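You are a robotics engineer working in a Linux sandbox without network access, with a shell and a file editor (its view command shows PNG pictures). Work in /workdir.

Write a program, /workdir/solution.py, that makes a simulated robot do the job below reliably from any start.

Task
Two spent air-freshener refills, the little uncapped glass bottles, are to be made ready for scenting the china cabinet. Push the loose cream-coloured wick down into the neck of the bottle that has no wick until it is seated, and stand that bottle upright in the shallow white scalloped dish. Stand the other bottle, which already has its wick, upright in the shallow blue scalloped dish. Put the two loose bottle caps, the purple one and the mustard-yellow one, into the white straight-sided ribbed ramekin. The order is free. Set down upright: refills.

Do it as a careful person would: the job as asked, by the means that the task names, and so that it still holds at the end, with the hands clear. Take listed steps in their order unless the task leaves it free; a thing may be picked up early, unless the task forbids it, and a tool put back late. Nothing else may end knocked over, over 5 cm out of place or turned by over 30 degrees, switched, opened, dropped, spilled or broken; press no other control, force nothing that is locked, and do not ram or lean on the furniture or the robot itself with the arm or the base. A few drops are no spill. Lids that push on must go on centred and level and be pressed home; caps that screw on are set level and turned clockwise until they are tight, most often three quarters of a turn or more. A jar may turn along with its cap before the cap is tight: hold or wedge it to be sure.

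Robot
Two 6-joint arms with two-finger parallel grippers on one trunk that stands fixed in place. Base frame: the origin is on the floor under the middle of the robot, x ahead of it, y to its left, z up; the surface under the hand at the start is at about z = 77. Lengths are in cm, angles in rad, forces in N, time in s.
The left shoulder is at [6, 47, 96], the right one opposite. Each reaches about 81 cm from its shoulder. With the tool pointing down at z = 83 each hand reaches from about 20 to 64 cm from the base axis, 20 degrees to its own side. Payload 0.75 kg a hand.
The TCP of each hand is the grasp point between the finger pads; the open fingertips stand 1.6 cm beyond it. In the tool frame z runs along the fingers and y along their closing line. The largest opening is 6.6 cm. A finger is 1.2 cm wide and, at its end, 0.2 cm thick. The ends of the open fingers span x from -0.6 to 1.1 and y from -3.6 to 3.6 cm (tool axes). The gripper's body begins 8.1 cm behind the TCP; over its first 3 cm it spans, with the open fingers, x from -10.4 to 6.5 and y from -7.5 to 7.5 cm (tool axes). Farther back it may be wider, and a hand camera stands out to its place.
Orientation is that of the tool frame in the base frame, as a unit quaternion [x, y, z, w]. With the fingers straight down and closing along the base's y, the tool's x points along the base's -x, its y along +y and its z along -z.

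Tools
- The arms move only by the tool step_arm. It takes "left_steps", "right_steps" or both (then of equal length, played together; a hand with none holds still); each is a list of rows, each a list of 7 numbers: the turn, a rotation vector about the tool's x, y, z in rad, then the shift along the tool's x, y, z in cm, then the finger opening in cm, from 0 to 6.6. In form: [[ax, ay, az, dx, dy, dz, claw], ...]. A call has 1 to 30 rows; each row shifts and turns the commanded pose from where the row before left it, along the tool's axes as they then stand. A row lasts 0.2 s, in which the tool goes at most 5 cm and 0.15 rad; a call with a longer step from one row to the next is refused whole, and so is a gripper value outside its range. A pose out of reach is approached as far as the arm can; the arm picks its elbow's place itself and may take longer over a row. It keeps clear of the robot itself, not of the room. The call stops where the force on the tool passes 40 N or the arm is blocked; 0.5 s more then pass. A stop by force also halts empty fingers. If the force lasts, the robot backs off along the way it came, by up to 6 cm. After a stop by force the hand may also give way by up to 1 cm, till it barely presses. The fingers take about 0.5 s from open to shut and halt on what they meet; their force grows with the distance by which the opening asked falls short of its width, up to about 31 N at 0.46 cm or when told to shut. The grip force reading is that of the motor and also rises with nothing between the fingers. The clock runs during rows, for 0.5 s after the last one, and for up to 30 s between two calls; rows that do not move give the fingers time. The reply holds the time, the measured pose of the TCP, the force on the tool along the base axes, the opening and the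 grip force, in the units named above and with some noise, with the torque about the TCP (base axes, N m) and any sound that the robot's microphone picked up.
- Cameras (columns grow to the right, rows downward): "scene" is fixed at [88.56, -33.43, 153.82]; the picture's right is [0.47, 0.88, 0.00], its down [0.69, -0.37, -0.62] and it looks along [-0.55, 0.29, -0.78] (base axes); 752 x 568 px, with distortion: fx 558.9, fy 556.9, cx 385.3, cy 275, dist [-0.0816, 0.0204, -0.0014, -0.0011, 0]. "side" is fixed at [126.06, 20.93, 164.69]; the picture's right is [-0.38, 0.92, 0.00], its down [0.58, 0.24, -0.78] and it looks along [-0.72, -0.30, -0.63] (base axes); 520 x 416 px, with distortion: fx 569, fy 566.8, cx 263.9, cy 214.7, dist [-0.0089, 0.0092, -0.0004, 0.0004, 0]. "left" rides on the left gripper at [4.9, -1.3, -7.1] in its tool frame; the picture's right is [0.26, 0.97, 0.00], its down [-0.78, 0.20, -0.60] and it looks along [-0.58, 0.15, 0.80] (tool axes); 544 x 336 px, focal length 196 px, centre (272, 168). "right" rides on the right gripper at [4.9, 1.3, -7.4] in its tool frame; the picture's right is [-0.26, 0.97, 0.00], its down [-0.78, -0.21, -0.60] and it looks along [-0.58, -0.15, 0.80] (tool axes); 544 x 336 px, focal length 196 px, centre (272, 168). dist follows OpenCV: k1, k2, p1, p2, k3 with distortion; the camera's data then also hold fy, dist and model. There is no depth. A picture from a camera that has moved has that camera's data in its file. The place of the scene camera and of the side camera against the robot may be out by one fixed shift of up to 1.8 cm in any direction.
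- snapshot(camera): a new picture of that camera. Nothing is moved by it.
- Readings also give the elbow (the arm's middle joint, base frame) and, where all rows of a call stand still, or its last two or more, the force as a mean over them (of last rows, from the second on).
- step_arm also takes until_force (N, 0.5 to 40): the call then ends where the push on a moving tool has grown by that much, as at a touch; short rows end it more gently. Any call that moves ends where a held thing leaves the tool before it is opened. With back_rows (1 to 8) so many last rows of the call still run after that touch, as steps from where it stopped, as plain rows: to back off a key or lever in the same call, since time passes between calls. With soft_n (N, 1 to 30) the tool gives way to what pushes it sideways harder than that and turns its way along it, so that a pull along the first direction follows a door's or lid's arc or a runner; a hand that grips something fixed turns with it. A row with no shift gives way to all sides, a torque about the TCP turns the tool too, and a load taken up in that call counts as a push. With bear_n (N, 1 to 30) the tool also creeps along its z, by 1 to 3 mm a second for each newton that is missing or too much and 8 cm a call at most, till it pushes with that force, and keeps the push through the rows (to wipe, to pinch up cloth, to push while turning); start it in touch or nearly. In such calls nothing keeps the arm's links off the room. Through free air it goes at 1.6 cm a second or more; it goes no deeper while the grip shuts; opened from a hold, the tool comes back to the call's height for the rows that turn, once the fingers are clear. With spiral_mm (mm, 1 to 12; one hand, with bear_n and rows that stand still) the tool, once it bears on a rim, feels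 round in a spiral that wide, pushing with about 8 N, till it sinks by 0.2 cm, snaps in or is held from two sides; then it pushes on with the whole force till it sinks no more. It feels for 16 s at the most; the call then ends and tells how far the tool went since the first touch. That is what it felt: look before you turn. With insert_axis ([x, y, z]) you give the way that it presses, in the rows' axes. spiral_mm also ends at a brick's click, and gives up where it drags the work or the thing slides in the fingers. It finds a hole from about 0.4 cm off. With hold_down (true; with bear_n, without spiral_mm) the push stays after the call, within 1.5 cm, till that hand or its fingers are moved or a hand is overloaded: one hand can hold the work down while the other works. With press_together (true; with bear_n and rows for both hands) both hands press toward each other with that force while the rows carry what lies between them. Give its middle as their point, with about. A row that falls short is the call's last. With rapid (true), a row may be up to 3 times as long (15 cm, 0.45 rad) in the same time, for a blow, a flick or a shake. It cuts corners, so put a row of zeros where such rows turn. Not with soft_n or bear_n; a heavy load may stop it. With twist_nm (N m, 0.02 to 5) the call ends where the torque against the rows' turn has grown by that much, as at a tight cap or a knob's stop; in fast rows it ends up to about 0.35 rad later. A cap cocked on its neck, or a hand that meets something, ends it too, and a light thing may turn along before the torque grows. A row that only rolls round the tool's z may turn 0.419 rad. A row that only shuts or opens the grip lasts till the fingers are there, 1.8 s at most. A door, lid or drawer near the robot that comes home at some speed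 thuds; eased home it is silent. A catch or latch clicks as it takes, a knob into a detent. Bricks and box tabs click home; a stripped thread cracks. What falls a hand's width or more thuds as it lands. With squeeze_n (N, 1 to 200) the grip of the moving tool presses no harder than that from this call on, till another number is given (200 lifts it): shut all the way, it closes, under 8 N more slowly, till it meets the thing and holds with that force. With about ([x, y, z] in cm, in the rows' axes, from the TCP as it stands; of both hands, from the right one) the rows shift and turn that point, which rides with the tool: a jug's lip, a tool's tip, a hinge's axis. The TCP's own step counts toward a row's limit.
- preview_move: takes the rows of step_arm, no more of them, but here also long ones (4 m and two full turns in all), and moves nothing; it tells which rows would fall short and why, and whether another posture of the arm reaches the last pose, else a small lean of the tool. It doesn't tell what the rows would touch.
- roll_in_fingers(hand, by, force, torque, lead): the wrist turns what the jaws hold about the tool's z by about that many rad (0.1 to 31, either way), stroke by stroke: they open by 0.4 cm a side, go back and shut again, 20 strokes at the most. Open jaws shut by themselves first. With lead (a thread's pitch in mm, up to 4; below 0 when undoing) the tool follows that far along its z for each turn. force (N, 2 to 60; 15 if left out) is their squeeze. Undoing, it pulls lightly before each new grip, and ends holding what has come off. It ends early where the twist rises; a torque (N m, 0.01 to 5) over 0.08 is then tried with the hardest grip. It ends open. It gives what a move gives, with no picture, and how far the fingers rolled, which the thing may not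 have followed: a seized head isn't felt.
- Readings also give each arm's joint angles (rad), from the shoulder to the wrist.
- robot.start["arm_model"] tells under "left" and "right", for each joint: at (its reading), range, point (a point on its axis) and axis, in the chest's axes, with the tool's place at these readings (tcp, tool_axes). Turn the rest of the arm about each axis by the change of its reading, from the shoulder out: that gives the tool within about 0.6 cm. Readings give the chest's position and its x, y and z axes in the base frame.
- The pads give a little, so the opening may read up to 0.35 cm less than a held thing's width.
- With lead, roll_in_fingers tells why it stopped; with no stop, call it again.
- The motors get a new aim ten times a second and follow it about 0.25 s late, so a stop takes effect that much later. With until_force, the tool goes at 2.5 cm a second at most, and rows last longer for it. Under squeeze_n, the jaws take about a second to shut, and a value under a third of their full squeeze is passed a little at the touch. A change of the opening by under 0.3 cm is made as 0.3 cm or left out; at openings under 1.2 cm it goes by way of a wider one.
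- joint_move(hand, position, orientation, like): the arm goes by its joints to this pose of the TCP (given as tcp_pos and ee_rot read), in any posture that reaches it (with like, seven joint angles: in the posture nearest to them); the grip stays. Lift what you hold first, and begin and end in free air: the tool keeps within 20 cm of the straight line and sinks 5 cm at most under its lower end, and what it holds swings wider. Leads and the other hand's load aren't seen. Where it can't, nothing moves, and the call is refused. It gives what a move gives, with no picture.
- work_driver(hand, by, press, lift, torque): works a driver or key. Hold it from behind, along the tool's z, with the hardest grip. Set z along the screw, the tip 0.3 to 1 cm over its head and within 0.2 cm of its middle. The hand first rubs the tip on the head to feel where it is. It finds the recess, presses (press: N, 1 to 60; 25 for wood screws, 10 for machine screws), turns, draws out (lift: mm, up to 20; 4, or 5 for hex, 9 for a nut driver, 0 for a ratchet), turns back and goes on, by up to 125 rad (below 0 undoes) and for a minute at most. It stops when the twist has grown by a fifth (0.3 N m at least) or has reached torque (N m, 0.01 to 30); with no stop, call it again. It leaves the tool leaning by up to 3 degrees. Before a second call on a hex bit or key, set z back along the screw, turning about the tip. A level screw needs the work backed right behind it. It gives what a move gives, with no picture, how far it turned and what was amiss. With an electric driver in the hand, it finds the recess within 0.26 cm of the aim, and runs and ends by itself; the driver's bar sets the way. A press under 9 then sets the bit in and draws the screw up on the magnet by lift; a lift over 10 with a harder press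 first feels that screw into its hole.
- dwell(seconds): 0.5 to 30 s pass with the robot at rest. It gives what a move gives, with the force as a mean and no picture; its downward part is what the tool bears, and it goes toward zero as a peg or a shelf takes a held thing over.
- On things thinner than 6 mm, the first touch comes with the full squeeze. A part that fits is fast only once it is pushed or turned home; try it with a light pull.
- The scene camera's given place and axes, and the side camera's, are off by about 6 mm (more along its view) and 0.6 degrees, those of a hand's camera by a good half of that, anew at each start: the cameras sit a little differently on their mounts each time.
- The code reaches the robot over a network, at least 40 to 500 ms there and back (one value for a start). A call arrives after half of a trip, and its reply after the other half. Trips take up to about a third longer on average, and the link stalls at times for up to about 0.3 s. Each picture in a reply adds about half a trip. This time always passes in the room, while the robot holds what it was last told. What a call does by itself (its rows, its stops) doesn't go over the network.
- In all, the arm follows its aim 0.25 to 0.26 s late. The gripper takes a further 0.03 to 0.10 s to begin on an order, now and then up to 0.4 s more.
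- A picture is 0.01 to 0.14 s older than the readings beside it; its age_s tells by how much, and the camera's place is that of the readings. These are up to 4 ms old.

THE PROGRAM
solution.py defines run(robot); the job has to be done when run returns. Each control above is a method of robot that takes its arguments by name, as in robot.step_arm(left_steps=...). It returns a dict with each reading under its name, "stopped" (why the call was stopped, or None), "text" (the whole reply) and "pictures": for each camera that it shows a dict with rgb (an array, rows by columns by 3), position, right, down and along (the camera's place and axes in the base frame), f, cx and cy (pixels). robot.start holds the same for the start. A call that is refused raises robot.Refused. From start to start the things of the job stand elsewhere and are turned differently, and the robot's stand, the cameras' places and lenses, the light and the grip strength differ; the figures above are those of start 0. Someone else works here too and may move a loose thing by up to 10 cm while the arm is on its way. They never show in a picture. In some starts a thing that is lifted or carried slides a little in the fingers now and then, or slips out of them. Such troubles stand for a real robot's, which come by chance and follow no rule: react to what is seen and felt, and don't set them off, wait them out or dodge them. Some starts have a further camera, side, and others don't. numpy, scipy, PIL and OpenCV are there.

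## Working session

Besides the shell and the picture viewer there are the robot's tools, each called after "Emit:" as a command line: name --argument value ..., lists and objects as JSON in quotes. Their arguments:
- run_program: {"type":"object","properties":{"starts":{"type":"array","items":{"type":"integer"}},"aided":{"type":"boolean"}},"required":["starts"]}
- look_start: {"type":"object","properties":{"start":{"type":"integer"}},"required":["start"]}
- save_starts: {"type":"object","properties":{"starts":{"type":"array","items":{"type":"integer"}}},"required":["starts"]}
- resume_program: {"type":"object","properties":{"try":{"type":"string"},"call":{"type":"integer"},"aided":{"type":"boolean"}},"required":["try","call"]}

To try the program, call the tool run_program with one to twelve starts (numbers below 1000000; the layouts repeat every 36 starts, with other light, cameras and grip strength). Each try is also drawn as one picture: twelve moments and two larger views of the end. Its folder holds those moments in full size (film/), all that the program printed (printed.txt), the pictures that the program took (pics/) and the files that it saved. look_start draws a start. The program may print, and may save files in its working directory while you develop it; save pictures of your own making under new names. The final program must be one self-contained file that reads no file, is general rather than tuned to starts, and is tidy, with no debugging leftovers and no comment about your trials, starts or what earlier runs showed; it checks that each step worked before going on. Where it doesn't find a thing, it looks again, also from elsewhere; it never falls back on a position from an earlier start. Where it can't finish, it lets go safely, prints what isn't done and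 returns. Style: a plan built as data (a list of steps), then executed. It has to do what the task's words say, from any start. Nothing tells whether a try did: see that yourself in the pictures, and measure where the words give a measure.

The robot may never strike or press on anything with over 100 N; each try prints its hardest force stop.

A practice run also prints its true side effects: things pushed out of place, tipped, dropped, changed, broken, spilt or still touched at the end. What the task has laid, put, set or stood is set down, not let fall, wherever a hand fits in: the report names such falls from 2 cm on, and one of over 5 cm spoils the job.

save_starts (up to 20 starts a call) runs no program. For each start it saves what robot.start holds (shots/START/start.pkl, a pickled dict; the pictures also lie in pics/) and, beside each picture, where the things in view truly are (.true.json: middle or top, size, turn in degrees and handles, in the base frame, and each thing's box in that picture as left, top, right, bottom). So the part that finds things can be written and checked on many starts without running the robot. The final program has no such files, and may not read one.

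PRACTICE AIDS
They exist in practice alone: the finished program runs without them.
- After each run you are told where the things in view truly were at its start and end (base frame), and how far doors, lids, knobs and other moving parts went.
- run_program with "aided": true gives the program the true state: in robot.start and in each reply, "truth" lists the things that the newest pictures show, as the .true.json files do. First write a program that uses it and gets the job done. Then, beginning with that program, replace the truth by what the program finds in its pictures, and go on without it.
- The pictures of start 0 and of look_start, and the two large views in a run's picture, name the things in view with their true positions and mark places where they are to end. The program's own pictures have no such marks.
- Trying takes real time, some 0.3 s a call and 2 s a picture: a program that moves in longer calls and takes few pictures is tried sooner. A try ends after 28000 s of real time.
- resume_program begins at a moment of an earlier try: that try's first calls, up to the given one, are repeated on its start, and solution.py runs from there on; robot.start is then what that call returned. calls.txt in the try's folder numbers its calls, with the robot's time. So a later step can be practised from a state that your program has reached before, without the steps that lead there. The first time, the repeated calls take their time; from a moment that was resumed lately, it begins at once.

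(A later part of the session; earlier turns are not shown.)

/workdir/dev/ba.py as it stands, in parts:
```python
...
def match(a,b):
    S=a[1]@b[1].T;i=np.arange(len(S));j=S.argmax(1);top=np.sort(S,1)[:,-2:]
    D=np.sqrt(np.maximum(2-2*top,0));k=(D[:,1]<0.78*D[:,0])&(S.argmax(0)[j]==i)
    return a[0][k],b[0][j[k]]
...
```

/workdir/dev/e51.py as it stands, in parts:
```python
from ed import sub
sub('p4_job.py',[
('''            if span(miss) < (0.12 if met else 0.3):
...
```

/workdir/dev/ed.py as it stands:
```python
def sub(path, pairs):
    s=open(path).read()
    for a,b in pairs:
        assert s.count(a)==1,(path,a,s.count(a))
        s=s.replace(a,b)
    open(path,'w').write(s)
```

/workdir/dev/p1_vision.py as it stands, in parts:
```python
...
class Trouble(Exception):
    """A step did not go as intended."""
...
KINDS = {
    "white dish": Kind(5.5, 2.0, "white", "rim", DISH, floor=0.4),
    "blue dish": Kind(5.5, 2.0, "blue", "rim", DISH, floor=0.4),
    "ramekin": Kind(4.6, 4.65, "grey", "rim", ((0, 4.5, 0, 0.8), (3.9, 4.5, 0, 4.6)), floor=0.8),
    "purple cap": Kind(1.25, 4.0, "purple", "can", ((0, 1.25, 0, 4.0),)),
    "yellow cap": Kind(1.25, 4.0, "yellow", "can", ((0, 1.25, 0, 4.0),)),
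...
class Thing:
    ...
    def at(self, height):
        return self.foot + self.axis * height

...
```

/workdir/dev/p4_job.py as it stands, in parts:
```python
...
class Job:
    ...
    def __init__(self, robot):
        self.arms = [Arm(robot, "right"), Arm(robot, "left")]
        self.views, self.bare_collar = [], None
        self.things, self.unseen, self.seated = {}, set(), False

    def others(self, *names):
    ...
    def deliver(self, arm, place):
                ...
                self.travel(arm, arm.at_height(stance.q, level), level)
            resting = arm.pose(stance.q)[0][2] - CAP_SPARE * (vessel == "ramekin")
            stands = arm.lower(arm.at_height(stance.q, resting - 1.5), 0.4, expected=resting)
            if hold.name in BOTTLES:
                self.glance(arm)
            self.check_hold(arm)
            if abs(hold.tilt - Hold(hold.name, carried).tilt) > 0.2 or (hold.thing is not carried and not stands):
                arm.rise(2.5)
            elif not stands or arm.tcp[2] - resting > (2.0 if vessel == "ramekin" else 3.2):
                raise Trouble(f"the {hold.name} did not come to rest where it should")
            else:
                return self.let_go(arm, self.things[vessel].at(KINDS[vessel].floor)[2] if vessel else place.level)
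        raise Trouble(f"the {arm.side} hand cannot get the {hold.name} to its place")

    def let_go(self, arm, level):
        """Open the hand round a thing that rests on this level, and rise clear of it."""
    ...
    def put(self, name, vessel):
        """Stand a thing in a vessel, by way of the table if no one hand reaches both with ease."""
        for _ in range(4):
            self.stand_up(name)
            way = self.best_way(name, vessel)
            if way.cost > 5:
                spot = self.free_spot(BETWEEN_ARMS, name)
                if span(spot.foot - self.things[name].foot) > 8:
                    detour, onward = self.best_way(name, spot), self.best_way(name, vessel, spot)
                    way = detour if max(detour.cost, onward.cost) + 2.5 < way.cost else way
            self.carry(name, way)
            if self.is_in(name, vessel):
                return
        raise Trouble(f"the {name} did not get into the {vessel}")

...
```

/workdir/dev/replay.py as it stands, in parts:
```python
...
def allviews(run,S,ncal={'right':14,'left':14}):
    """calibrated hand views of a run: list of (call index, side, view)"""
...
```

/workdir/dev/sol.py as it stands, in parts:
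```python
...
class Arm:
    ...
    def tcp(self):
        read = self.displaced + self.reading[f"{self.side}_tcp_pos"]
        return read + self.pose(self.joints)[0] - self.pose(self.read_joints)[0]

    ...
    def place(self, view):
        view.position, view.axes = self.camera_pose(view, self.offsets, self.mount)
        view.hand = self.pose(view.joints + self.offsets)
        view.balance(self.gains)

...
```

```bash
cd /workdir/dev; cat > t43.py <<'EOF'
import glob,re
rows=[]
for f in sorted(glob.glob('/workdir/runs/01[89]*/notes.txt')+glob.glob('/workdir/runs/02*/notes.txt')):
    L=open(f).read().split('\n'); last=None; r=[]
    for l in L:
        m=re.match(r'\d+ best_way (\w+ \w+) (ramekin|white dish|blue dish) ->.* (\S+) (right|left) (\S+)$',l)
        if m: last=m.groups(); r=[]
        m=re.match(r'\d+ lower (\w+) r (\d+)',l)
        if m: r.append(m.group(2))
        m=re.match(r'\d+ carry (.*)',l)
        if m and last:
            if float(last[2])>2.6: rows.append((float(last[2]),f.split('/')[3],last[0],last[3],last[4],'r',r,'TROUBLE' if 'TROUBLE' in l else 'ok' if last[1] in l else 'detour'))
            else: rows.append((0,))
            last=None
print(len(rows))
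for r in sorted(rows):
    if r[0]: print(*r)
EOF
python t43.py
```

```text
159
2.64 021_start30 yellow cap right 0.55 r ['42', '67'] ok
2.65 018_start22 yellow cap right 0.7 r ['58', '69'] ok
2.69 018_start21 yellow cap right 0.7 r ['67', '69'] ok
2.69 018_start27 purple cap left 0.35 r ['58', '62', '65', '54'] ok
2.74 019_start21 yellow cap right 0.7 r ['67', '69'] ok
2.75 022_start42 yellow cap right 0.7 r ['48', '68'] ok
2.76 018_start23 yellow cap left 0.55 r ['48', '65'] ok
2.77 019_start23 purple cap left 0.55 r ['48', '65', '51', '54'] ok
2.8 022_start45 yellow cap right 0.7 r ['55', '69'] ok
2.94 018_start19 purple cap right 0.55 r ['40', '66'] ok
3.0 022_start45 wicked bottle right 0.7 r ['52', '68', '43', '43', '43', '43', '43', '44'] ok
3.13 020_start29 yellow cap right 0.7 r ['47', '66'] ok
3.14 021_start32 bare bottle right 0.7 r ['47', '69'] ok
3.15 020_start32 bare bottle right 0.7 r ['48', '69'] ok
3.16 019_start32 bare bottle right 0.7 r ['37', '69'] ok
3.18 019_start29 purple cap left 0.55 r ['62', '66'] ok
3.21 020_start29 purple cap left 0.55 r ['61', '66', '47', '47'] ok
3.29 022_start44 purple cap right 0.85 r ['36', '67'] ok
3.31 018_start26 purple cap right 0.55 r ['47', '67'] ok
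3.31 022_start37 purple cap left 0.55 r ['66', '64'] ok
3.45 020_start32 purple cap left 0.55 r ['51', '67'] ok
3.45 021_start32 purple cap left 0.55 r ['57', '67'] ok
3.46 019_start32 purple cap left 0.55 r ['51', '67'] ok
3.47 018_start28 purple cap right 0.7 r ['50', '69'] ok
3.48 022_start36 purple cap left 0.35 r ['64', '57', '62', '54'] ok
3.48 022_start42 bare bottle right 0.7 r ['36', '71'] ok
3.5 022_start43 purple cap left 0.55 r ['65', '59'] ok
3.53 019_start29 yellow cap right 0.7 r ['49', '65'] ok
3.56 019_start30 purple cap right 0.85 r ['36', '71'] ok
3.58 019_start34 purple cap right 0.85 r ['37', '71'] ok
3.58 020_start30 yellow cap right 0.85 r ['42', '71'] ok
3.58 020_start34 purple cap right 0.85 r ['37', '70'] ok
3.58 021_start30 purple cap right 0.85 r ['44', '71'] ok
3.61 018_start22 purple cap right 0.85 r ['35', '72'] ok
3.64 022_start42 purple cap right 0.85 r ['36', '72'] ok
3.69 018_start21 purple cap right 0.85 r ['29', '72'] ok
3.69 019_start21 purple cap right 0.85 r ['36', '73'] ok
3.7 022_start45 purple cap right 0.85 r ['48', '73'] ok
3.84 018_start23 purple cap left 0.85 r ['72', '51', '54'] TROUBLE
3.84 022_start39 yellow cap right 0.85 r ['55', '71'] ok
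3.9 019_start31 yellow cap right 0.85 r ['40', '71'] ok
3.94 021_start31 yellow cap right 0.85 r ['47', '71'] ok
3.99 022_start45 bare bottle right 0.85 r ['44', '72'] ok
4.1 018_start23 purple cap left 0.85 r ['72', '62'] ok
4.3 022_start40 purple cap left 1.0 r ['68', '65'] ok
4.36 018_start24 purple cap left 0.7 r ['69', '69', '50', '51'] ok
4.37 019_start24 purple cap left 0.7 r ['69', '69', '49', '52'] ok
4.38 022_start38 purple cap left 0.85 r ['68', '65'] ok
4.69 022_start38 yellow cap right 0.85 r ['61', '62'] TROUBLE
4.97 022_start38 yellow cap right 0.85 r ['62', '62'] TROUBLE
4.99 022_start38 yellow cap right 0.85 r ['62', '74', '62'] TROUBLE
5.02 022_start38 yellow cap right 0.85 r ['63', '45'] detour
5.13 019_start23 purple cap left 1.0 r ['39', '54'] TROUBLE
5.19 018_start23 purple cap left 1.0 r ['71', '65', '72'] TROUBLE
5.21 022_start37 yellow cap right 0.85 r ['45', '53'] detour
5.65 022_start43 yellow cap right 0.85 r ['38', '54'] detour
5.79 020_start35 yellow cap right 0.85 r ['51', '53'] detour
13.95 018_start21 wicked bottle left 0.15 r [] TROUBLE
13.95 018_start21 wicked bottle left 0.15 r [] TROUBLE
15.15 019_start32 yellow cap right 0.85 r ['62', '53'] detour
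15.23 020_start32 yellow cap right 0.85 r ['62', '52'] detour
15.24 021_start32 yellow cap right 0.85 r ['62', '53'] detour
15.33 019_start35 yellow cap right 1.0 r ['51', '54'] detour
15.66 022_start40 yellow cap right 1.0 r ['58', '54'] detour
```

```bash
cd /workdir/dev; cat > e52.py <<'EOF'
from ed import sub
sub('p4_job.py',[
('''        self.things, self.unseen, self.seated = {}, set(), False
''','''        self.things, self.unseen, self.balked, self.seated = {}, set(), set(), False
'''),
('''            elif not stands or arm.tcp[2] - resting > (2.0 if vessel == "ramekin" else 3.2):
                raise Trouble(f"the {hold.name} did not come to rest where it should")
            else:
                return self.let_go(arm, self.things[vessel].at(KINDS[vessel].floor)[2] if vessel else place.level)
        raise Trouble(f"the {arm.side} hand cannot get the {hold.name} to its place")
''','''            elif stands and arm.tcp[2] - resting < (2.0 if vessel == "ramekin" else 3.2):
                return self.let_go(arm, self.things[vessel].at(KINDS[vessel].floor)[2] if vessel else place.level)
            else:
                break
        self.balked.add(hold.name)
        raise Trouble(f"the {arm.side} hand cannot bring the {hold.name} to rest in its place")
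'''),
('''by way of the table if no one hand reaches both with ease."""''','''by way of the table if no one hand reaches both with ease or one has failed to."""'''),
('''            if way.cost > 5:
                spot''','''            bother = way.cost + 3 * (name in self.balked)
            if bother > 4:
                spot'''),
('''max(detour.cost, onward.cost) + 2.5 < way.cost else way''','''max(detour.cost, onward.cost) + 2 < bother else way'''),
])
EOF
python e52.py; cat p1_vision.py p2_arm.py p3_plan.py p4_job.py > sol.py; ./build.sh p1_vision.py p2_arm.py p3_plan.py p4_job.py rec.py
```

```text
1894 ../solution.py
```

Emit:
run_program --starts '[46,47,48,49,50,51,52,53,54,55,56,57]' --aided true

```text
start 46: the program ran to its end; ended at 863 s after 519 calls; force stops 0; side effects: none; picture: runs/023_start46/film.png
truly, at the start (base frame, cm): vanilla refill bottle middle [50.9, -36.1, 80.0], turned 32.0 degrees; white scent dish middle [53.3, -16.0, 78.0], turned -90.0 degrees; lavender refill bottle middle [41.0, -14.0, 80.0], turned 180.0 degrees; blue scent dish middle [35.3, -1.5, 78.0], turned -165.0 degrees; lavender refill cap middle [38.7, -21.7, 79.0], turned -128.0 degrees; ramekin middle [48.4, 14.1, 79.3], turned 72.0 degrees; vanilla refill cap middle [62.3, -19.1, 79.0], turned 172.0 degrees; lavender wick middle [41.0, -14.0, 81.5], turned 180.0 degrees; vanilla wick middle [34.0, -20.0, 77.3], turned 180.0 degrees; polish lid middle [65.0, -4.0, 80.3], turned -90.0 degrees; polishing sponge middle [63.5, 10.0, 78.6]; silver polish tub middle [65.0, -4.0, 78.8], turned -90.0 degrees; warmer switch middle [51.5, -58.1, 79.3], turned to -12.0 degrees (shut -12.0, open 12.0); serving spoon middle [51.0, 37.0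, 78.1], turned -92.0 degrees; candle warmer middle [58.2, -58.0, 78.7], turned 180.0 degrees
truly, at the end (base frame, cm): vanilla refill bottle middle [53.6, -15.7, 80.4], turned 53.0 degrees; white scent dish middle [53.3, -16.0, 78.0], turned -90.0 degrees; lavender refill bottle middle [35.6, -1.3, 80.4], turned -165.0 degrees; blue scent dish middle [35.3, -1.5, 78.0], turned -165.0 degrees; lavender refill cap middle [50.0, 13.9, 79.8], turned -59.0 degrees; ramekin middle [47.9, 13.5, 79.3], turned 76.0 degrees; vanilla refill cap middle [47.3, 13.2, 79.8], turned -125.0 degrees; warmer switch middle [51.5, -58.1, 79.3], turned to -12.0 degrees (shut -12.0, open 12.0); serving spoon middle [51.0, 37.0, 78.1], turned -92.0 degrees; candle warmer middle [58.2, -58.0, 78.7], turned 180.0 degrees
truly, parts that move: warmer switch turns from -12 (shut) to 12 (open) degrees: -12 at the start, -12 to -12 on the way, -12 at the end; lamp button slides from 0 (shut) to 4 (open) mm: -0 at the start, -0 to -0 on the way, -0 at the end
Done: the purple cap into the ramekin.
Done: the yellow cap into the ramekin.
Done: the wicked bottle into the blue dish.
Done: the wick into the bare bottle.
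Done: the bare bottle into the white dish.

start 47: the program ran to its end; ended at 831 s after 486 calls; force stops 0; side effects: none; picture: runs/023_start47/film.png
truly, at the start (base frame, cm): vanilla refill bottle middle [50.6, -29.9, 80.0], turned 95.0 degrees; white scent dish middle [74.3, -21.7, 78.0], turned 14.0 degrees; lavender refill bottle middle [51.0, -14.0, 80.0], turned -180.0 degrees; blue scent dish middle [37.7, 6.8, 78.0], turned 126.0 degrees; lavender refill cap middle [36.0, -12.4, 79.0], turned -84.0 degrees; ramekin middle [55.7, 14.8, 79.3], turned 142.0 degrees; vanilla refill cap middle [71.2, -34.9, 79.0], turned 73.0 degrees; vanilla wick middle [44.0, -20.0, 77.3], turned -180.0 degrees; lavender wick middle [51.0, -14.0, 81.5], turned -180.0 degrees; polishing sponge middle [73.5, 10.0, 78.6]; polish lid middle [75.0, -4.0, 80.3], turned -90.0 degrees; serving spoon middle [61.0, 37.0, 78.1], turned -92.0 degrees
truly, at the end (base frame, cm): vanilla refill bottle middle [74.5, -21.1, 80.4], turned 60.0 degrees; white scent dish middle [74.3, -21.7, 78.0], turned 14.0 degrees; lavender refill bottle middle [38.0, 7.1, 80.4], turned -139.0 degrees; blue scent dish middle [37.7, 6.8, 78.0], turned 126.0 degrees; lavender refill cap middle [56.8, 14.1, 79.8], turned -52.0 degrees; ramekin middle [55.2, 14.9, 79.3], turned 144.0 degrees; vanilla refill cap middle [54.3, 15.5, 79.8], turned 165.0 degrees; warmer switch middle [61.5, -58.1, 79.3], turned to -12.0 degrees (shut -12.0, open 12.0); serving spoon middle [61.0, 37.0, 78.1], turned -92.0 degrees
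truly, parts that move: warmer switch turns from -12 (shut) to 12 (open) degrees: -12 at the start, -12 to -12 on the way, -12 at the end; lamp button slides from 0 (shut) to 4 (open) mm: -0 at the start, -0 to -0 on the way, -0 at the end
Done: the purple cap into the ramekin.
Done: the yellow cap into the ramekin.
Done: the wicked bottle into the blue dish.
Done: the wick into the bare bottle.
Done: the bare bottle into the white dish.

start 48: the program ran to its end; ended at 786 s after 461 calls; force stops 2, the hardest at 40 N; side effects: none; picture: runs/023_start48/film.png
truly, at the start (base frame, cm): vanilla refill bottle middle [48.8, -29.9, 80.0], turned -157.0 degrees; white scent dish middle [62.5, -21.9, 78.0], turned -20.0 degrees; lavender refill bottle middle [41.0, -19.0, 80.0], turned -180.0 degrees; blue scent dish middle [34.2, 3.2, 78.0], turned 2.0 degrees; lavender refill cap middle [27.1, -9.5, 79.0], turned 11.0 degrees; ramekin middle [47.6, 4.8, 79.3], turned -80.0 degrees; vanilla refill cap middle [64.6, -33.4, 79.0], turned -22.0 degrees; lavender wick middle [41.0, -19.0, 81.5], turned -180.0 degrees; vanilla wick middle [34.0, -25.0, 77.3], turned -180.0 degrees; polishing sponge middle [63.5, 5.0, 78.6]; polish lid middle [65.0, -9.0, 80.3], turned -90.0 degrees; silver polish tub middle [65.0, -9.0, 78.8], turned -90.0 degrees; serving spoon middle [51.0, 32.0, 78.1], turned -92.0 degrees
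truly, at the end (base frame, cm): vanilla refill bottle middle [62.7, -21.9, 80.4], turned -111.0 degrees; white scent dish middle [62.5, -21.9, 78.0], turned -20.0 degrees; lavender refill bottle middle [34.1, 3.8, 80.4], turned -157.0 degrees; blue scent dish middle [34.0, 3.3, 78.0], turned 1.0 degrees; lavender refill cap middle [49.1, 3.3, 79.8], turned 38.0 degrees; ramekin middle [47.5, 4.6, 79.3], turned -77.0 degrees; vanilla refill cap middle [46.3, 4.2, 79.8], turned -59.0 degrees; warmer switch middle [51.5, -63.1, 79.3], turned to -12.0 degrees (shut -12.0, open 12.0); serving spoon middle [51.0, 32.0, 78.1], turned -92.0 degrees; candle warmer middle [58.2, -63.0, 78.7], turned 180.0 degrees
truly, parts that move: warmer switch turns from -12 (shut) to 12 (open) degrees: -12 at the start, -12 to -12 on the way, -12 at the end
Trouble: the left arm was stopped: stopped in row 2 (left hand): the force on the tool passed its limit at 40 N (the readings are from after the stop); the commanded pose is now the measured one.
While making safe: the left arm was stopped: stopped in row 2 (left hand): the force on the tool passed its limit at 40 N (the readings are from after the stop); the commanded pose is now the measured one.
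Done: the purple cap into the ramekin.
Done: the yellow cap into the ramekin.
Done: the wicked bottle into the blue dish.
Done: the wick into the bare bottle.
Done: the bare bottle into the white dish.

start 49: the program ran to its end; ended at 1063 s after 567 calls; force stops 0; side effects: none; picture: runs/023_start49/film.png
truly, at the start (base frame, cm): vanilla refill bottle middle [53.8, -36.3, 80.0], turned 19.0 degrees; white scent dish middle [48.0, -24.0, 78.0], turned 179.0 degrees; lavender refill bottle middle [46.0, -14.0, 80.0], turned 180.0 degrees; blue scent dish middle [37.5, 8.8, 78.0], turned 109.0 degrees; lavender refill cap middle [32.0, -19.3, 79.0], turned -69.0 degrees; ramekin middle [57.4, 5.0, 79.3], turned -29.0 degrees; vanilla refill cap middle [64.5, -32.0, 79.0], turned -39.0 degrees; lavender wick middle [46.0, -14.0, 81.5], turned 180.0 degrees; vanilla wick middle [39.0, -20.0, 77.3], turned 180.0 degrees; warmer switch middle [56.5, -58.1, 79.3], turned to -12.0 degrees (shut -12.0, open 12.0); candle warmer middle [63.2, -58.0, 78.7], turned 180.0 degrees
truly, at the end (base frame, cm): vanilla refill bottle middle [48.4, -24.0, 80.4], turned 30.0 degrees; white scent dish middle [48.0, -24.0, 78.0], turned 179.0 degrees; lavender refill bottle middle [37.8, 8.7, 80.4], turned 175.0 degrees; blue scent dish middle [37.5, 8.8, 78.0], turned 109.0 degrees; lavender refill cap middle [58.1, 3.5, 79.8], turned -2.0 degrees; ramekin middle [57.2, 4.3, 79.3], turned -28.0 degrees; vanilla refill cap middle [56.2, 5.1, 79.8], turned 94.0 degrees; vanilla wick middle [48.4, -24.0, 81.9], turned 78.0 degrees; warmer switch middle [56.5, -58.1, 79.3], turned to -12.0 degrees (shut -12.0, open 12.0); serving spoon middle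 [56.0, 37.0, 78.1], turned -92.0 degrees; candle warmer middle [63.2, -58.0, 78.7], turned 180.0 degrees
truly, parts that move: warmer switch turns from -12 (shut) to 12 (open) degrees: -12 at the start, -12 to -12 on the way, -12 at the end; lamp button slides from 0 (shut) to 4 (open) mm: -0 at the start, -0 to -0 on the way, -0 at the end
Done: the purple cap into the ramekin.
Done: the yellow cap into the ramekin.
Done: the wicked bottle into the blue dish.
Done: the wick into the bare bottle.
Done: the bare bottle into the white dish.

start 50: the program ran to its end; ended at 678 s after 393 calls; force stops 0; side effects: none; picture: runs/023_start50/film.png
truly, at the start (base frame, cm): vanilla refill bottle middle [49.4, -25.4, 80.0], turned 131.0 degrees; white scent dish middle [62.5, -17.8, 78.0], turned -178.0 degrees; lavender refill bottle middle [46.0, -14.0, 80.0], turned 180.0 degrees; blue scent dish middle [31.0, 0.6, 78.0], turned -35.0 degrees; lavender refill cap middle [32.5, -22.1, 79.0], turned 33.0 degrees; ramekin middle [57.4, 3.5, 79.3], turned 173.0 degrees; vanilla refill cap middle [65.8, -28.2, 79.0], turned -122.0 degrees; lavender wick middle [46.0, -14.0, 81.5], turned 180.0 degrees; vanilla wick middle [39.0, -20.0, 77.3], turned 180.0 degrees
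truly, at the end (base frame, cm): vanilla refill bottle middle [63.1, -17.8, 80.4], turned 169.0 degrees; white scent dish middle [62.5, -17.8, 78.0], turned -178.0 degrees; lavender refill bottle middle [31.5, 0.9, 80.4], turned -155.0 degrees; blue scent dish middle [31.0, 0.6, 78.0], turned -35.0 degrees; lavender refill cap middle [58.8, 4.1, 79.8], turned -8.0 degrees; ramekin middle [57.2, 2.9, 79.3], turned 174.0 degrees; vanilla refill cap middle [56.0, 1.8, 79.8], turned -137.0 degrees; warmer switch middle [56.5, -58.1, 79.3], turned to -12.0 degrees (shut -12.0, open 12.0); serving spoon middle [56.0, 37.0, 78.1], turned -92.0 degrees; candle warmer middle [63.2, -58.0, 78.7], turned 180.0 degrees
truly, parts that move: warmer switch turns from -12 (shut) to 12 (open) degrees: -12 at the start, -12 to -12 on the way, -12 at the end
Done: the purple cap into the ramekin.
Done: the yellow cap into the ramekin.
Done: the wicked bottle into the blue dish.
Done: the wick into the bare bottle.
Done: the bare bottle into the white dish.

start 51: the program ran to its end; ended at 734 s after 479 calls; force stops 0; side effects: none; picture: runs/023_start51/film.png
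truly, at the start (base frame, cm): vanilla refill bottle middle [52.5, -37.9, 80.0], turned -37.0 degrees; white scent dish middle [73.6, -23.1, 78.0], turned -100.0 degrees; lavender refill bottle middle [51.0, -14.0, 80.0], turned 180.0 degrees; blue scent dish middle [39.4, 5.6, 78.0], turned -23.0 degrees; lavender refill cap middle [36.3, -8.0, 79.0], turned -115.0 degrees; ramekin middle [55.5, 12.2, 79.3], turned -125.0 degrees; vanilla refill cap middle [64.8, -26.1, 79.0], turned -85.0 degrees; lavender wick middle [51.0, -14.0, 81.5], turned 180.0 degrees; vanilla wick middle [44.0, -20.0, 77.3], turned 180.0 degrees; polish lid middle [75.0, -4.0, 80.3], turned -90.0 degrees; polishing sponge middle [73.5, 10.0, 78.6]
truly, at the end (base frame, cm): vanilla refill bottle middle [73.8, -22.8, 80.4], turned 25.0 degrees; white scent dish middle [73.6, -23.1, 78.0], turned -100.0 degrees; lavender refill bottle middle [39.4, 6.0, 80.4], turned -176.0 degrees; blue scent dish middle [39.4, 5.6, 78.0], turned -23.0 degrees; lavender refill cap middle [56.3, 11.2, 79.8], turned -89.0 degrees; ramekin middle [54.8, 12.5, 79.3], turned -127.0 degrees; vanilla refill cap middle [53.8, 13.1, 79.8], turned -50.0 degrees; warmer switch middle [61.5, -58.1, 79.3], turned to -12.0 degrees (shut -12.0, open 12.0); serving spoon middle [61.0, 37.0, 78.1], turned -92.0 degrees
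truly, parts that move: warmer switch turns from -12 (shut) to 12 (open) degrees: -12 at the start, -12 to -12 on the way, -12 at the end; refill drawer slides from 0 (shut) to 280 (open) mm: 0 at the start, 0 to 0 on the way, 0 at the end; cloth drawer slides from 0 (shut) to 280 (open) mm: 0 at the start, 0 to 0 on the way, 0 at the end; lamp button slides from 0 (shut) to 4 (open) mm: -0 at the start, -0 to -0 on the way, -0 at the end
Done: the purple cap into the ramekin.
Done: the yellow cap into the ramekin.
Done: the wicked bottle into the blue dish.
Done: the wick into the bare bottle.
Done: the bare bottle into the white dish.

start 52: the program ran to its end; ended at 692 s after 467 calls; force stops 0; side effects: none; picture: runs/023_start52/film.png
truly, at the start (base frame, cm): vanilla refill bottle middle [53.3, -17.5, 80.0], turned -51.0 degrees; white scent dish middle [59.1, -30.4, 78.0], turned -25.0 degrees; lavender refill bottle middle [46.0, -14.0, 80.0], turned 180.0 degrees; blue scent dish middle [35.4, 1.2, 78.0], turned 62.0 degrees; lavender refill cap middle [29.2, -14.0, 79.0], turned -133.0 degrees; ramekin middle [55.8, -4.8, 79.3], turned 175.0 degrees; vanilla refill cap middle [71.1, -23.1, 79.0], turned -145.0 degrees; lavender wick middle [46.0, -14.0, 81.5], turned 180.0 degrees; warmer switch middle [56.5, -58.1, 79.3], turned to -12.0 degrees (shut -12.0, open 12.0); vanilla wick middle [39.0, -20.0, 77.3], turned 180.0 degrees; candle warmer middle [63.2, -58.0, 78.7], turned 180.0 degrees; polishing sponge middle [68.5, 10.0, 78.6]; polish lid middle [70.0, -4.0, 80.3], turned -90.0 degrees; serving spoon middle [56.0, 37.0, 78.1], turned -92.0 degrees; silver polish tub middle [70.0, -4.0, 78.8], turned -90.0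 degrees; fig candle lid middle [83.0, -42.0, 84.7], turned -95.0 degrees
truly, at the end (base frame, cm): vanilla refill bottle middle [59.4, -30.1, 80.4], turned -65.0 degrees; white scent dish middle [59.1, -30.4, 78.0], turned -25.0 degrees; lavender refill bottle middle [35.5, 1.8, 80.4], turned -156.0 degrees; blue scent dish middle [35.4, 1.2, 78.0], turned 62.0 degrees; lavender refill cap middle [56.6, -3.8, 79.8], turned 163.0 degrees; ramekin middle [55.6, -5.0, 79.3], turned 175.0 degrees; vanilla refill cap middle [55.1, -5.9, 79.8], turned -91.0 degrees; warmer switch middle [56.5, -58.1, 79.3], turned to -12.0 degrees (shut -12.0, open 12.0); vanilla wick middle [59.4, -30.1, 81.9], turned 97.0 degrees; serving spoon middle [56.0, 37.0, 78.1], turned -92.0 degrees; candle warmer middle [63.2, -58.0, 78.7], turned 180.0 degrees
truly, parts that move: warmer switch turns from -12 (shut) to 12 (open) degrees: -12 at the start, -12 to -12 on the way, -12 at the end
Trouble: neither hand can get the yellow cap to its place.
Done: the purple cap into the ramekin.
Done: the yellow cap into the ramekin.
Done: the wicked bottle into the blue dish.
Done: the wick into the bare bottle.
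Done: the bare bottle into the white dish.

start 53: the program ran to its end; ended at 1388 s after 781 calls; force stops 0; side effects: none; picture: runs/023_start53/film.png
truly, at the start (base frame, cm): vanilla refill bottle middle [44.2, -32.3, 80.0], turned 7.0 degrees; white scent dish middle [72.8, -17.8, 78.0], turned -115.0 degrees; lavender refill bottle middle [46.0, -14.0, 80.0], turned 180.0 degrees; blue scent dish middle [32.6, -7.5, 78.0], turned -165.0 degrees; lavender refill cap middle [29.2, -19.3, 79.0], turned 122.0 degrees; ramekin middle [49.0, 2.9, 79.3], turned 5.0 degrees; vanilla refill cap middle [66.4, -34.0, 79.0], turned 59.0 degrees; lavender wick middle [46.0, -14.0, 81.5], turned 180.0 degrees; vanilla wick middle [39.0, -20.0, 77.3], turned 180.0 degrees; warmer switch middle [56.5, -58.1, 79.3], turned to -12.0 degrees (shut -12.0, open 12.0); refill drawer middle [42.4, -17.0, 67.6], slid to 0.0 (shut 0.0, open 28.0); candle warmer middle [63.2, -58.0, 78.7], turned 180.0 degrees
truly, at the end (base frame, cm): vanilla refill bottle middle [44.2, -32.3, 80.0], turned 7.0 degrees; white scent dish middle [72.8, -17.8, 78.0], turned -115.0 degrees; lavender refill bottle middle [46.0, -14.0, 80.0], turned 180.0 degrees; blue scent dish middle [32.6, -7.5, 78.0], turned -165.0 degrees; lavender refill cap middle [50.3, 3.9, 79.8], turned 177.0 degrees; ramekin middle [48.8, 2.5, 79.3], turned 7.0 degrees; vanilla refill cap middle [47.8, 2.0, 79.8], turned 104.0 degrees; warmer switch middle [56.5, -58.1, 79.3], turned to -12.0 degrees (shut -12.0, open 12.0); serving spoon middle [56.0, 37.0, 78.1], turned -92.0 degrees; cloth drawer middle [42.5, 35.0, 67.6], slid to 0.0 (shut 0.0, open 28.0); lavender wick middle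 [46.0, -14.0, 81.5], turned 180.0 degrees; candle warmer middle [63.2, -58.0, 78.7], turned 180.0 degrees
truly, parts that move: warmer switch turns from -12 (shut) to 12 (open) degrees: -12 at the start, -12 to -12 on the way, -12 at the end; refill drawer slides from 0 (shut) to 280 (open) mm: 0 at the start, 0 to 0 on the way, 0 at the end; cloth drawer slides from 0 (shut) to 280 (open) mm: 0 at the start, 0 to 0 on the way, 0 at the end
Trouble: the yellow cap is no longer where it was.
Trouble: the wicked bottle does not stay in view.
Trouble: the wicked bottle does not stay in view.
Trouble: the right hand cannot get at the wick.
Trouble: the right hand cannot get at the wick.
aborted

start 54: the program ran to its end; ended at 547 s after 389 calls; force stops 0; side effects: none; picture: runs/023_start54/film.png
truly, at the start (base frame, cm): vanilla refill bottle middle [41.9, -26.1, 80.0], turned 109.0 degrees; white scent dish middle [54.6, -30.1, 78.0], turned 115.0 degrees; lavender refill bottle middle [41.0, -14.0, 80.0], turned -180.0 degrees; blue scent dish middle [35.7, -1.0, 78.0], turned 164.0 degrees; lavender refill cap middle [28.4, -19.0, 79.0], turned -13.0 degrees; ramekin middle [52.1, 5.0, 79.3], turned -180.0 degrees; vanilla refill cap middle [64.8, -21.7, 79.0], turned -79.0 degrees; lavender wick middle [41.0, -14.0, 81.5], turned -180.0 degrees; vanilla wick middle [34.0, -20.0, 77.3], turned -180.0 degrees; warmer switch middle [51.5, -58.1, 79.3], turned to -12.0 degrees (shut -12.0, open 12.0); polishing sponge middle [63.5, 10.0, 78.6]; polish lid middle [65.0, -4.0, 80.3], turned -90.0 degrees; silver polish tub middle [65.0, -4.0, 78.8], turned -90.0 degrees; serving spoon middle [51.0, 37.0, 78.1], turned -92.0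 degrees; candle warmer middle [58.2, -58.0, 78.7], turned 180.0 degrees
truly, at the end (base frame, cm): vanilla refill bottle middle [55.1, -30.1, 80.4], turned 94.0 degrees; white scent dish middle [54.6, -30.1, 78.0], turned 115.0 degrees; lavender refill bottle middle [36.1, -0.9, 80.4], turned -161.0 degrees; blue scent dish middle [35.7, -1.0, 78.0], turned 164.0 degrees; lavender refill cap middle [54.2, 6.4, 79.8], turned -50.0 degrees; ramekin middle [52.4, 5.0, 79.3], turned 177.0 degrees; vanilla refill cap middle [51.7, 4.2, 79.8], turned -29.0 degrees; warmer switch middle [51.5, -58.1, 79.3], turned to -12.0 degrees (shut -12.0, open 12.0); serving spoon middle [51.0, 37.0, 78.1], turned -92.0 degrees; vanilla wick middle [55.1, -30.1, 81.9], turned -125.0 degrees; candle warmer middle [58.2, -58.0, 78.7], turned 180.0 degrees
truly, parts that move: warmer switch turns from -12 (shut) to 12 (open) degrees: -12 at the start, -12 to -12 on the way, -12 at the end; lamp button slides from 0 (shut) to 4 (open) mm: -0 at the start, -0 to -0 on the way, -0 at the end
Done: the purple cap into the ramekin.
Done: the yellow cap into the ramekin.
Done: the wicked bottle into the blue dish.
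Done: the wick into the bare bottle.
Done: the bare bottle into the white dish.

start 55: the program ran to its end; ended at 633 s after 414 calls; force stops 0; side effects: none; picture: runs/023_start55/film.png
truly, at the start (base frame, cm): vanilla refill bottle middle [33.6, -38.2, 80.0], turned -127.0 degrees; white scent dish middle [65.8, -26.2, 78.0], turned -90.0 degrees; lavender refill bottle middle [41.0, -14.0, 80.0], turned 180.0 degrees; blue scent dish middle [36.6, 10.2, 78.0], turned 25.0 degrees; lavender refill cap middle [30.7, -15.1, 79.0], turned 105.0 degrees; ramekin middle [53.1, -2.8, 79.3], turned -78.0 degrees; vanilla refill cap middle [54.9, -33.4, 79.0], turned -128.0 degrees; lavender wick middle [41.0, -14.0, 81.5], turned 180.0 degrees; vanilla wick middle [34.0, -20.0, 77.3], turned 180.0 degrees; warmer switch middle [51.5, -58.1, 79.3], turned to -12.0 degrees (shut -12.0, open 12.0); polish lid middle [65.0, -4.0, 80.3], turned -90.0 degrees; silver polish tub middle [65.0, -4.0, 78.8], turned -90.0 degrees; polishing sponge middle [63.5, 10.0, 78.6]; candle warmer middle [58.2, -58.0, 78.7], turned 180.0 degrees
truly, at the end (base frame, cm): vanilla refill bottle middle [65.8, -26.1, 80.4], turned -167.0 degrees; white scent dish middle [65.8, -26.2, 78.0], turned -90.0 degrees; lavender refill bottle middle [36.4, 10.1, 80.4], turned 121.0 degrees; blue scent dish middle [36.6, 10.2, 78.0], turned 25.0 degrees; lavender refill cap middle [54.2, -2.3, 79.8], turned 145.0 degrees; ramekin middle [52.9, -3.1, 79.3], turned -79.0 degrees; vanilla refill cap middle [52.1, -3.8, 79.8], turned -169.0 degrees; warmer switch middle [51.5, -58.1, 79.3], turned to -12.0 degrees (shut -12.0, open 12.0); serving spoon middle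 [51.0, 37.0, 78.1], turned -92.0 degrees; candle warmer middle [58.2, -58.0, 78.7], turned 180.0 degrees; lavender wick middle [36.4, 10.1, 81.9], turned 121.0 degrees
truly, parts that move: warmer switch turns from -12 (shut) to 12 (open) degrees: -12 at the start, -12 to -12 on the way, -12 at the end; lamp button slides from 0 (shut) to 4 (open) mm: -0 at the start, -0 to -0 on the way, -0 at the end
Done: the purple cap into the ramekin.
Done: the yellow cap into the ramekin.
Done: the wicked bottle into the blue dish.
Done: the wick into the bare bottle.
Done: the bare bottle into the white dish.

start 56: the program ran to its end; ended at 692 s after 393 calls; force stops 0; side effects: none; picture: runs/023_start56/film.png
truly, at the start (base frame, cm): vanilla refill bottle middle [53.6, -31.8, 80.0], turned -171.0 degrees; white scent dish middle [58.3, -16.6, 78.0], turned 176.0 degrees; lavender refill bottle middle [41.0, -14.0, 80.0], turned 180.0 degrees; blue scent dish middle [32.7, 11.3, 78.0], turned 137.0 degrees; lavender refill cap middle [27.7, -20.7, 79.0], turned -146.0 degrees; ramekin middle [51.6, 5.0, 79.3], turned 149.0 degrees; vanilla refill cap middle [44.2, -32.6, 79.0], turned -2.0 degrees; lavender wick middle [41.0, -14.0, 81.5], turned 180.0 degrees; vanilla wick middle [34.0, -20.0, 77.3], turned 180.0 degrees; polish lid middle [65.0, -4.0, 80.3], turned -90.0 degrees; polishing sponge middle [63.5, 10.0, 78.6]; silver polish tub middle [65.0, -4.0, 78.8], turned -90.0 degrees; serving spoon middle [51.0, 37.0, 78.1], turned -92.0 degrees
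truly, at the end (base frame, cm): vanilla refill bottle middle [58.9, -16.5, 80.4], turned 167.0 degrees; white scent dish middle [58.3, -16.6, 78.0], turned 176.0 degrees; lavender refill bottle middle [32.6, 11.6, 80.4], turned 124.0 degrees; blue scent dish middle [32.7, 11.3, 78.0], turned 137.0 degrees; lavender refill cap middle [52.1, 6.4, 79.8], turned 170.0 degrees; ramekin middle [51.2, 4.7, 79.3], turned 148.0 degrees; vanilla refill cap middle [50.2, 4.0, 79.8], turned -43.0 degrees; warmer switch middle [51.5, -58.1, 79.3], turned to -12.0 degrees (shut -12.0, open 12.0); serving spoon middle [51.0, 37.0, 78.1], turned -92.0 degrees; candle warmer middle [58.2, -58.0, 78.7], turned 180.0 degrees; lavender wick middle [32.6, 11.6, 81.9], turned 124.0 degrees
truly, parts that move: warmer switch turns from -12 (shut) to 12 (open) degrees: -12 at the start, -12 to -12 on the way, -12 at the end; lamp button slides from 0 (shut) to 4 (open) mm: -0 at the start, -0 to -0 on the way, -0 at the end
Done: the purple cap into the ramekin.
Done: the yellow cap into the ramekin.
Done: the wicked bottle into the blue dish.
Done: the wick into the bare bottle.
Done: the bare bottle into the white dish.

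start 57: the program ran to its end; ended at 631 s after 393 calls; force stops 0; side effects: none; picture: runs/023_start57/film.png
truly, at the start (base frame, cm): vanilla refill bottle middle [47.2, -20.3, 80.0], turned -67.0 degrees; white scent dish middle [58.4, -19.4, 78.0], turned -162.0 degrees; lavender refill bottle middle [46.0, -14.0, 80.0], turned 180.0 degrees; blue scent dish middle [33.9, 9.7, 78.0], turned 78.0 degrees; lavender refill cap middle [31.6, -21.0, 79.0], turned 122.0 degrees; ramekin middle [57.1, 2.1, 79.3], turned 82.0 degrees; vanilla refill cap middle [70.1, -26.8, 79.0], turned -8.0 degrees; vanilla wick middle [39.0, -20.0, 77.3], turned 180.0 degrees; lavender wick middle [46.0, -14.0, 81.5], turned 180.0 degrees; warmer switch middle [56.5, -58.1, 79.3], turned to -12.0 degrees (shut -12.0, open 12.0)
truly, at the end (base frame, cm): vanilla refill bottle middle [58.3, -19.5, 80.4], turned -73.0 degrees; white scent dish middle [58.4, -19.4, 78.0], turned -162.0 degrees; lavender refill bottle middle [34.0, 9.6, 80.4], turned 167.0 degrees; blue scent dish middle [33.9, 9.7, 78.0], turned 78.0 degrees; lavender refill cap middle [58.7, 3.0, 79.8], turned 67.0 degrees; ramekin middle [57.0, 2.0, 79.3], turned 80.0 degrees; vanilla refill cap middle [56.4, 1.4, 79.8], turned 44.0 degrees; warmer switch middle [56.5, -58.1, 79.3], turned to -12.0 degrees (shut -12.0, open 12.0); serving spoon middle [56.0, 37.0, 78.1], turned -92.0 degrees; lavender wick middle [34.0, 9.6, 81.9], turned 167.0 degrees; candle warmer middle [63.2, -58.0, 78.7], turned 180.0 degrees; vanilla wick middle [58.3, -19.5, 81.9], turned 66.0 degrees
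truly, parts that move: warmer switch turns from -12 (shut) to 12 (open) degrees: -12 at the start, -12 to -12 on the way, -12 at the end
Done: the purple cap into the ramekin.
Done: the yellow cap into the ramekin.
Done: the wicked bottle into the blue dish.
Done: the wick into the bare bottle.
Done: the bare bottle into the white dish.
```

```bash
cd /workdir/dev; ls ../runs | tail -12 | tr '\n' ' '; echo; grep -v 'truth\|grip ' ../runs/023_start53/notes.txt | cut -c1-170 | head -64
```

```text
023_start46 023_start47 023_start48 023_start49 023_start50 023_start51 023_start52 023_start53 023_start54 023_start55 023_start56 023_start57 
49 calibrate  -> None [ 0.    0.04  0.4  -1.52  0.28  1.61] [ 0.41 -0.23  0.01]
49 displace [0.   0.   0.12]  -> None 
49 survey right -> None unseen {'white dish'}
      blue dish: blue dish[32.45 -7.93 76.94] sc 0.99
      ramekin: ramekin[48.94  2.35 76.99] sc 0.65
      purple cap: purple cap[ 29.01 -19.64  77.19] sc 0.89
      yellow cap: yellow cap[ 66.15 -34.69  76.83] sc 0.92
      wicked bottle: bottle[ 45.76 -14.52  76.7 ] sc 0.67 proud
      bare bottle: bottle[ 43.57 -32.69  76.98] sc 0.56
      wick: wick[ 38.72 -24.51  77.61][0.01 1.   0.  ] sc 0.99
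98 calibrate  -> None [ 0.    0.04 -0.02 -0.65  0.09 -0.04] [ 0.2  -0.29 -0.22]
98 displace [ 0.14 -0.27  0.11]  -> None 
98 survey left -> None unseen set()
      blue dish: blue dish[32.45 -7.93 76.94] sc 0.99
      ramekin: ramekin[48.94  2.35 76.99] sc 0.65
      purple cap: purple cap[ 29.01 -19.64  77.19] sc 0.89
      yellow cap: yellow cap[ 66.15 -34.69  76.83] sc 0.92
      wicked bottle: bottle[ 45.76 -14.52  76.7 ] sc 0.67 proud
      bare bottle: bottle[ 43.57 -32.69  76.98] sc 0.56
      wick: wick[ 38.72 -24.51  77.61][0.01 1.   0.  ] sc 0.99
      white dish: white dish[ 72.4  -18.28  77.01] sc 0.95
98 best_way purple cap ramekin ->  3.27 right 0.55
103 notice  -> True purple cap: purple cap[ 28.98 -19.7   77.19] sc 0.91
113 lower False r 36 left 0.04 xy [-0.12  0.17] Fz 5.9 short 5 6 5 7 4
116 take  -> None purple cap op 2.42 foot [ 1.67 -0.    2.89] tilt 0.55 q [ 1.14  0.24  2.28 -0.95  0.62  1.97]
119 notice  -> True ramekin: ramekin[49.22  2.48 76.99] sc 0.63
135 lower True r 67 left 1.67 xy [ 0.19 -0.08] Fz 8.3 short -2 -3 -7 2 -22 -53 -9 -12 -7 -12 -11 -11 -13 16 53
139 let_go  -> None 
143 notice  -> True purple cap: purple cap[50.46  3.86 77.79] sc 0.63
143 carry  -> None purple cap right 0.55 ramekin
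143 best_way yellow cap ramekin ->  1.66 right 0.55
147 notice  -> True yellow cap: yellow cap[ 66.11 -34.69  76.83] sc 0.93
156 lower False r 61 left -0.04 xy [-0.13  0.08] Fz 5.2 short -47 -44 -20 -17 -4
159 take  -> None yellow cap op 2.39 foot [1.49 0.   2.81] tilt 0.55 q [ 0.32  0.82  1.2  -0.51  0.76  1.03]
162 notice  -> True ramekin: ramekin[48.84  2.42 76.99] sc 0.66
176 lower True r 64 left 2.22 xy [-0.13  0.14] Fz 6.4 short 1 -7 -42 -49 -41 -21 -20 -12 -25 -14 -4 -5 30
180 let_go  -> None 
184 notice  -> False yellow cap: yellow cap[47.95  1.63 77.79] sc 0.91
187 notice  -> False yellow cap: yellow cap[47.95  1.63 77.79] sc 0.91
190 notice  -> False yellow cap: yellow cap[47.95  1.63 77.79] sc 0.91
190 carry TROUBLE the yellow cap is no longer where it was
190 MAKE SAFE <run_path>.Trouble: the yellow cap is no longer where it was
242 survey right -> None unseen {'bare bottle', 'yellow cap', 'white dish'}
      blue dish: blue dish[32.46 -7.86 77.03] sc 0.98
      ramekin: ramekin[48.75  2.   77.09] sc 0.63
      purple cap: purple cap[50.26  3.57 77.93] sc 0.49
      yellow cap: yellow cap[47.95  1.63 77.79] sc 0.91
      wicked bottle: bottle[ 45.63 -14.56  76.87] sc 0.59 proud
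      bare bottle: bottle[ 43.57 -32.69  76.98] sc 0.56
      wick: wick[ 38.73 -24.52  77.53][0.01 1.   0.  ] sc 0.99
      white dish: white dish[ 72.4  -18.28  77.01] sc 0.95
291 survey left -> None unseen {'bare bottle'}
      blue dish: blue dish[32.46 -7.86 77.03] sc 0.98
      ramekin: ramekin[48.75  2.   77.09] sc 0.63
      purple cap: purple cap[50.26  3.57 77.93] sc 0.49
      yellow cap: yellow cap[47.74  1.6  77.88] sc 0.75
      wicked bottle: bottle[ 45.63 -14.56  76.87] sc 0.59 proud
      bare bottle: bottle[ 43.57 -32.69  76.98] sc 0.56
      wick: wick[ 38.73 -24.52  77.53][0.01 1.   0.  ] sc 0.99
      white dish: white dish[ 72.48 -18.34  76.99] sc 0.90
291 best_way wicked bottle blue dish ->  0.92 right 0.15
296 notice  -> False wicked bottle: bottle[ 45.63 -14.56  76.87] sc 0.59 proud
299 notice  -> True wicked bottle: bottle[ 45.65 -14.53  76.87] sc 0.60 proud
305 notice  -> False wicked bottle: bottle[ 45.66 -14.52  76.87] sc 0.32 proud
```

```bash
cd /workdir/dev; grep -B14 -A8 'MAKE SAFE' ../runs/023_start48/notes.txt | grep -v 'best_way' | cut -c1-200 | head -30; echo; grep -B12 'MAKE SAFE' ../runs/023_start52/notes.txt | grep -v 'grip\|truth' | cut -c1-160
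```

```text
1   !! step_arm ['stopped in row 2 (left hand): the force on the tool passed its limit at 40 N (the readings are from after the stop); the commanded pose is now the mea']
1 survey TROUBLE the left arm was stopped: stopped in row 2 (left hand): the force on the tool passed its limit at 40 N (the readings are from after the stop); the commanded pose is now the measured o
1 MAKE SAFE <run_path>.Trouble: the left arm was stopped: stopped in row 2 (left hand): the force on the tool passed its limit at 40 N (the readings are from after the stop); the commanded pose is now
4   !! step_arm ['stopped in row 2 (left hand): the force on the tool passed its limit at 40 N (the readings are from after the stop); the commanded pose is now the mea']
6 grip 6.6 6.59 [ 29.21 -34.02 113.6 ] true wick [34.0, -25.0, 77.3] t90 bottle [48.8, -29.9, 80.0] t0
53 calibrate  -> None [-0.   -0.27  0.03 -3.28 -0.6   2.62] [-0.03 -0.05  0.2 ]
53 displace [ 0.    0.   -0.35]  -> None 
53 survey right -> None unseen set()
      white dish: white dish[ 63.   -23.17  77.  ] sc 0.84
      blue dish: blue dish[35.23  2.36 77.02] sc 0.99
      ramekin: ramekin[48.66  3.79 77.01] sc 0.93

93 best_way yellow cap yellow cap[37.27 11.1  78.25][0.5  0.87 0.  ] sc 0.77 ->  inf None None
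93 best_way yellow cap yellow cap[38.27 10.83 78.25][0. 1. 0.] sc 0.77 ->  inf None None
93 best_way yellow cap yellow cap[39.27 11.1  78.25][-0.5   0.87  0.  ] sc 0.77 ->  inf None None
93 best_way yellow cap yellow cap[40.   11.83 78.25][-0.87  0.5   0.  ] sc 0.77 ->  inf None None
93 best_way yellow cap yellow cap[40.27 12.83 78.25][-1.  0.  0.] sc 0.77 ->  inf None None
93 best_way yellow cap yellow cap[40.   13.83 78.25][-0.87 -0.5   0.  ] sc 0.77 ->  inf None None
93 best_way yellow cap yellow cap[39.27 14.56 78.25][-0.5  -0.87  0.  ] sc 0.77 ->  inf None None
93 best_way yellow cap yellow cap[38.27 14.83 78.25][-0. -1.  0.] sc 0.77 ->  inf None None
93 best_way yellow cap yellow cap[37.27 14.56 78.25][ 0.5  -0.87  0.  ] sc 0.77 ->  inf None None
93 best_way yellow cap yellow cap[36.54 13.83 78.25][ 0.87 -0.5   0.  ] sc 0.77 ->  inf None None
93 turning_way  ->  inf None None None
93 carry TROUBLE neither hand can get the yellow cap to its place
93 MAKE SAFE <run_path>.Trouble: neither hand can get the yellow cap to its place
```

```bash
cd /workdir/dev; cat replay.py | head -70; cat > t44.py <<'EOF'
from replay import *
import sol as S, cv2
run=sys.argv[1]
A,V,R=allviews(run,S)
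print({k:a.gains for k,a in A.items()})
r=[v for i,h,v in V if h=='right']; l=[v for i,h,v in V if h=='left']
pick=[r[1],r[5],r[7],r[12]]
rows=[np.hstack([v.rgb for v in pick[:2]]+[r[7].rgb]),np.hstack([v.smooth for v in pick[:2]]+[r[7].smooth])]
cv2.imwrite('/workdir/view/c.png',np.clip(np.vstack(rows),0,255).astype(np.uint8)[...,::-1])
EOF
python t44.py 023_start53
```

```text
import pickle,glob,sys,numpy as np
sys.path.insert(0,'/workdir')
from common import save,tile
np.set_printoptions(suppress=True,precision=2,linewidth=200)
def getlog(run): return pickle.load(open(glob.glob(f'/workdir/runs/{run}/log.pkl')[0],'rb'))
class End(BaseException): pass
class Replay:
    replay=True
    class Refused(Exception): pass
    def __init__(s,run):
        s.start,s.log=getlog(run);s.i=0;s.truth={t['name']:t for t in s.start.get('truth',[])}
    def __getattr__(s,n):
        def f(**kw):
            if s.i>=len(s.log) or s.log[s.i][0]!=n: raise End(f'call {s.i}: {n}')
            r=s.log[s.i][2];s.i+=1
            if isinstance(r,str): raise s.Refused(r)
            for t in r.get('truth') or []: s.truth[t['name']]=t
            return r
        return f
def allviews(run,S,ncal={'right':14,'left':14}):
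    """calibrated hand views of a run: list of (call index, side, view)"""
    R=Replay(run);A={h:S.Arm(R,h) for h in('left','right')};V=[]
    for i,(n,kw,r) in enumerate(R.log):
        if isinstance(r,str): continue
        if n=='snapshot':
            if kw['camera'] in A:
                R.i=i-1;a=A[kw['camera']];V.append((i,kw['camera'],a.snap()));V[-1][2].reading=a.reading
                vs=[v for _,h,v in V if h==a.side]
                if len(vs)==ncal[a.side]: a.calibrate(vs)
        else:
            for a in A.values(): a.reading=r
    for n,kw,r in R.log[::-1]:
        if not isinstance(r,str):
            for t in r.get('truth') or []: R.truth[t['name']]=t
    for t in R.start.get('truth',[]): R.truth[t['name']]=t
    return A,V,R
def u8(v): return np.clip(v.rgb,0,255).astype(np.uint8)
{'left': array([0.97, 1.  , 1.01], dtype=float32), 'right': array([0.89, 1.  , 1.08], dtype=float32)}
```

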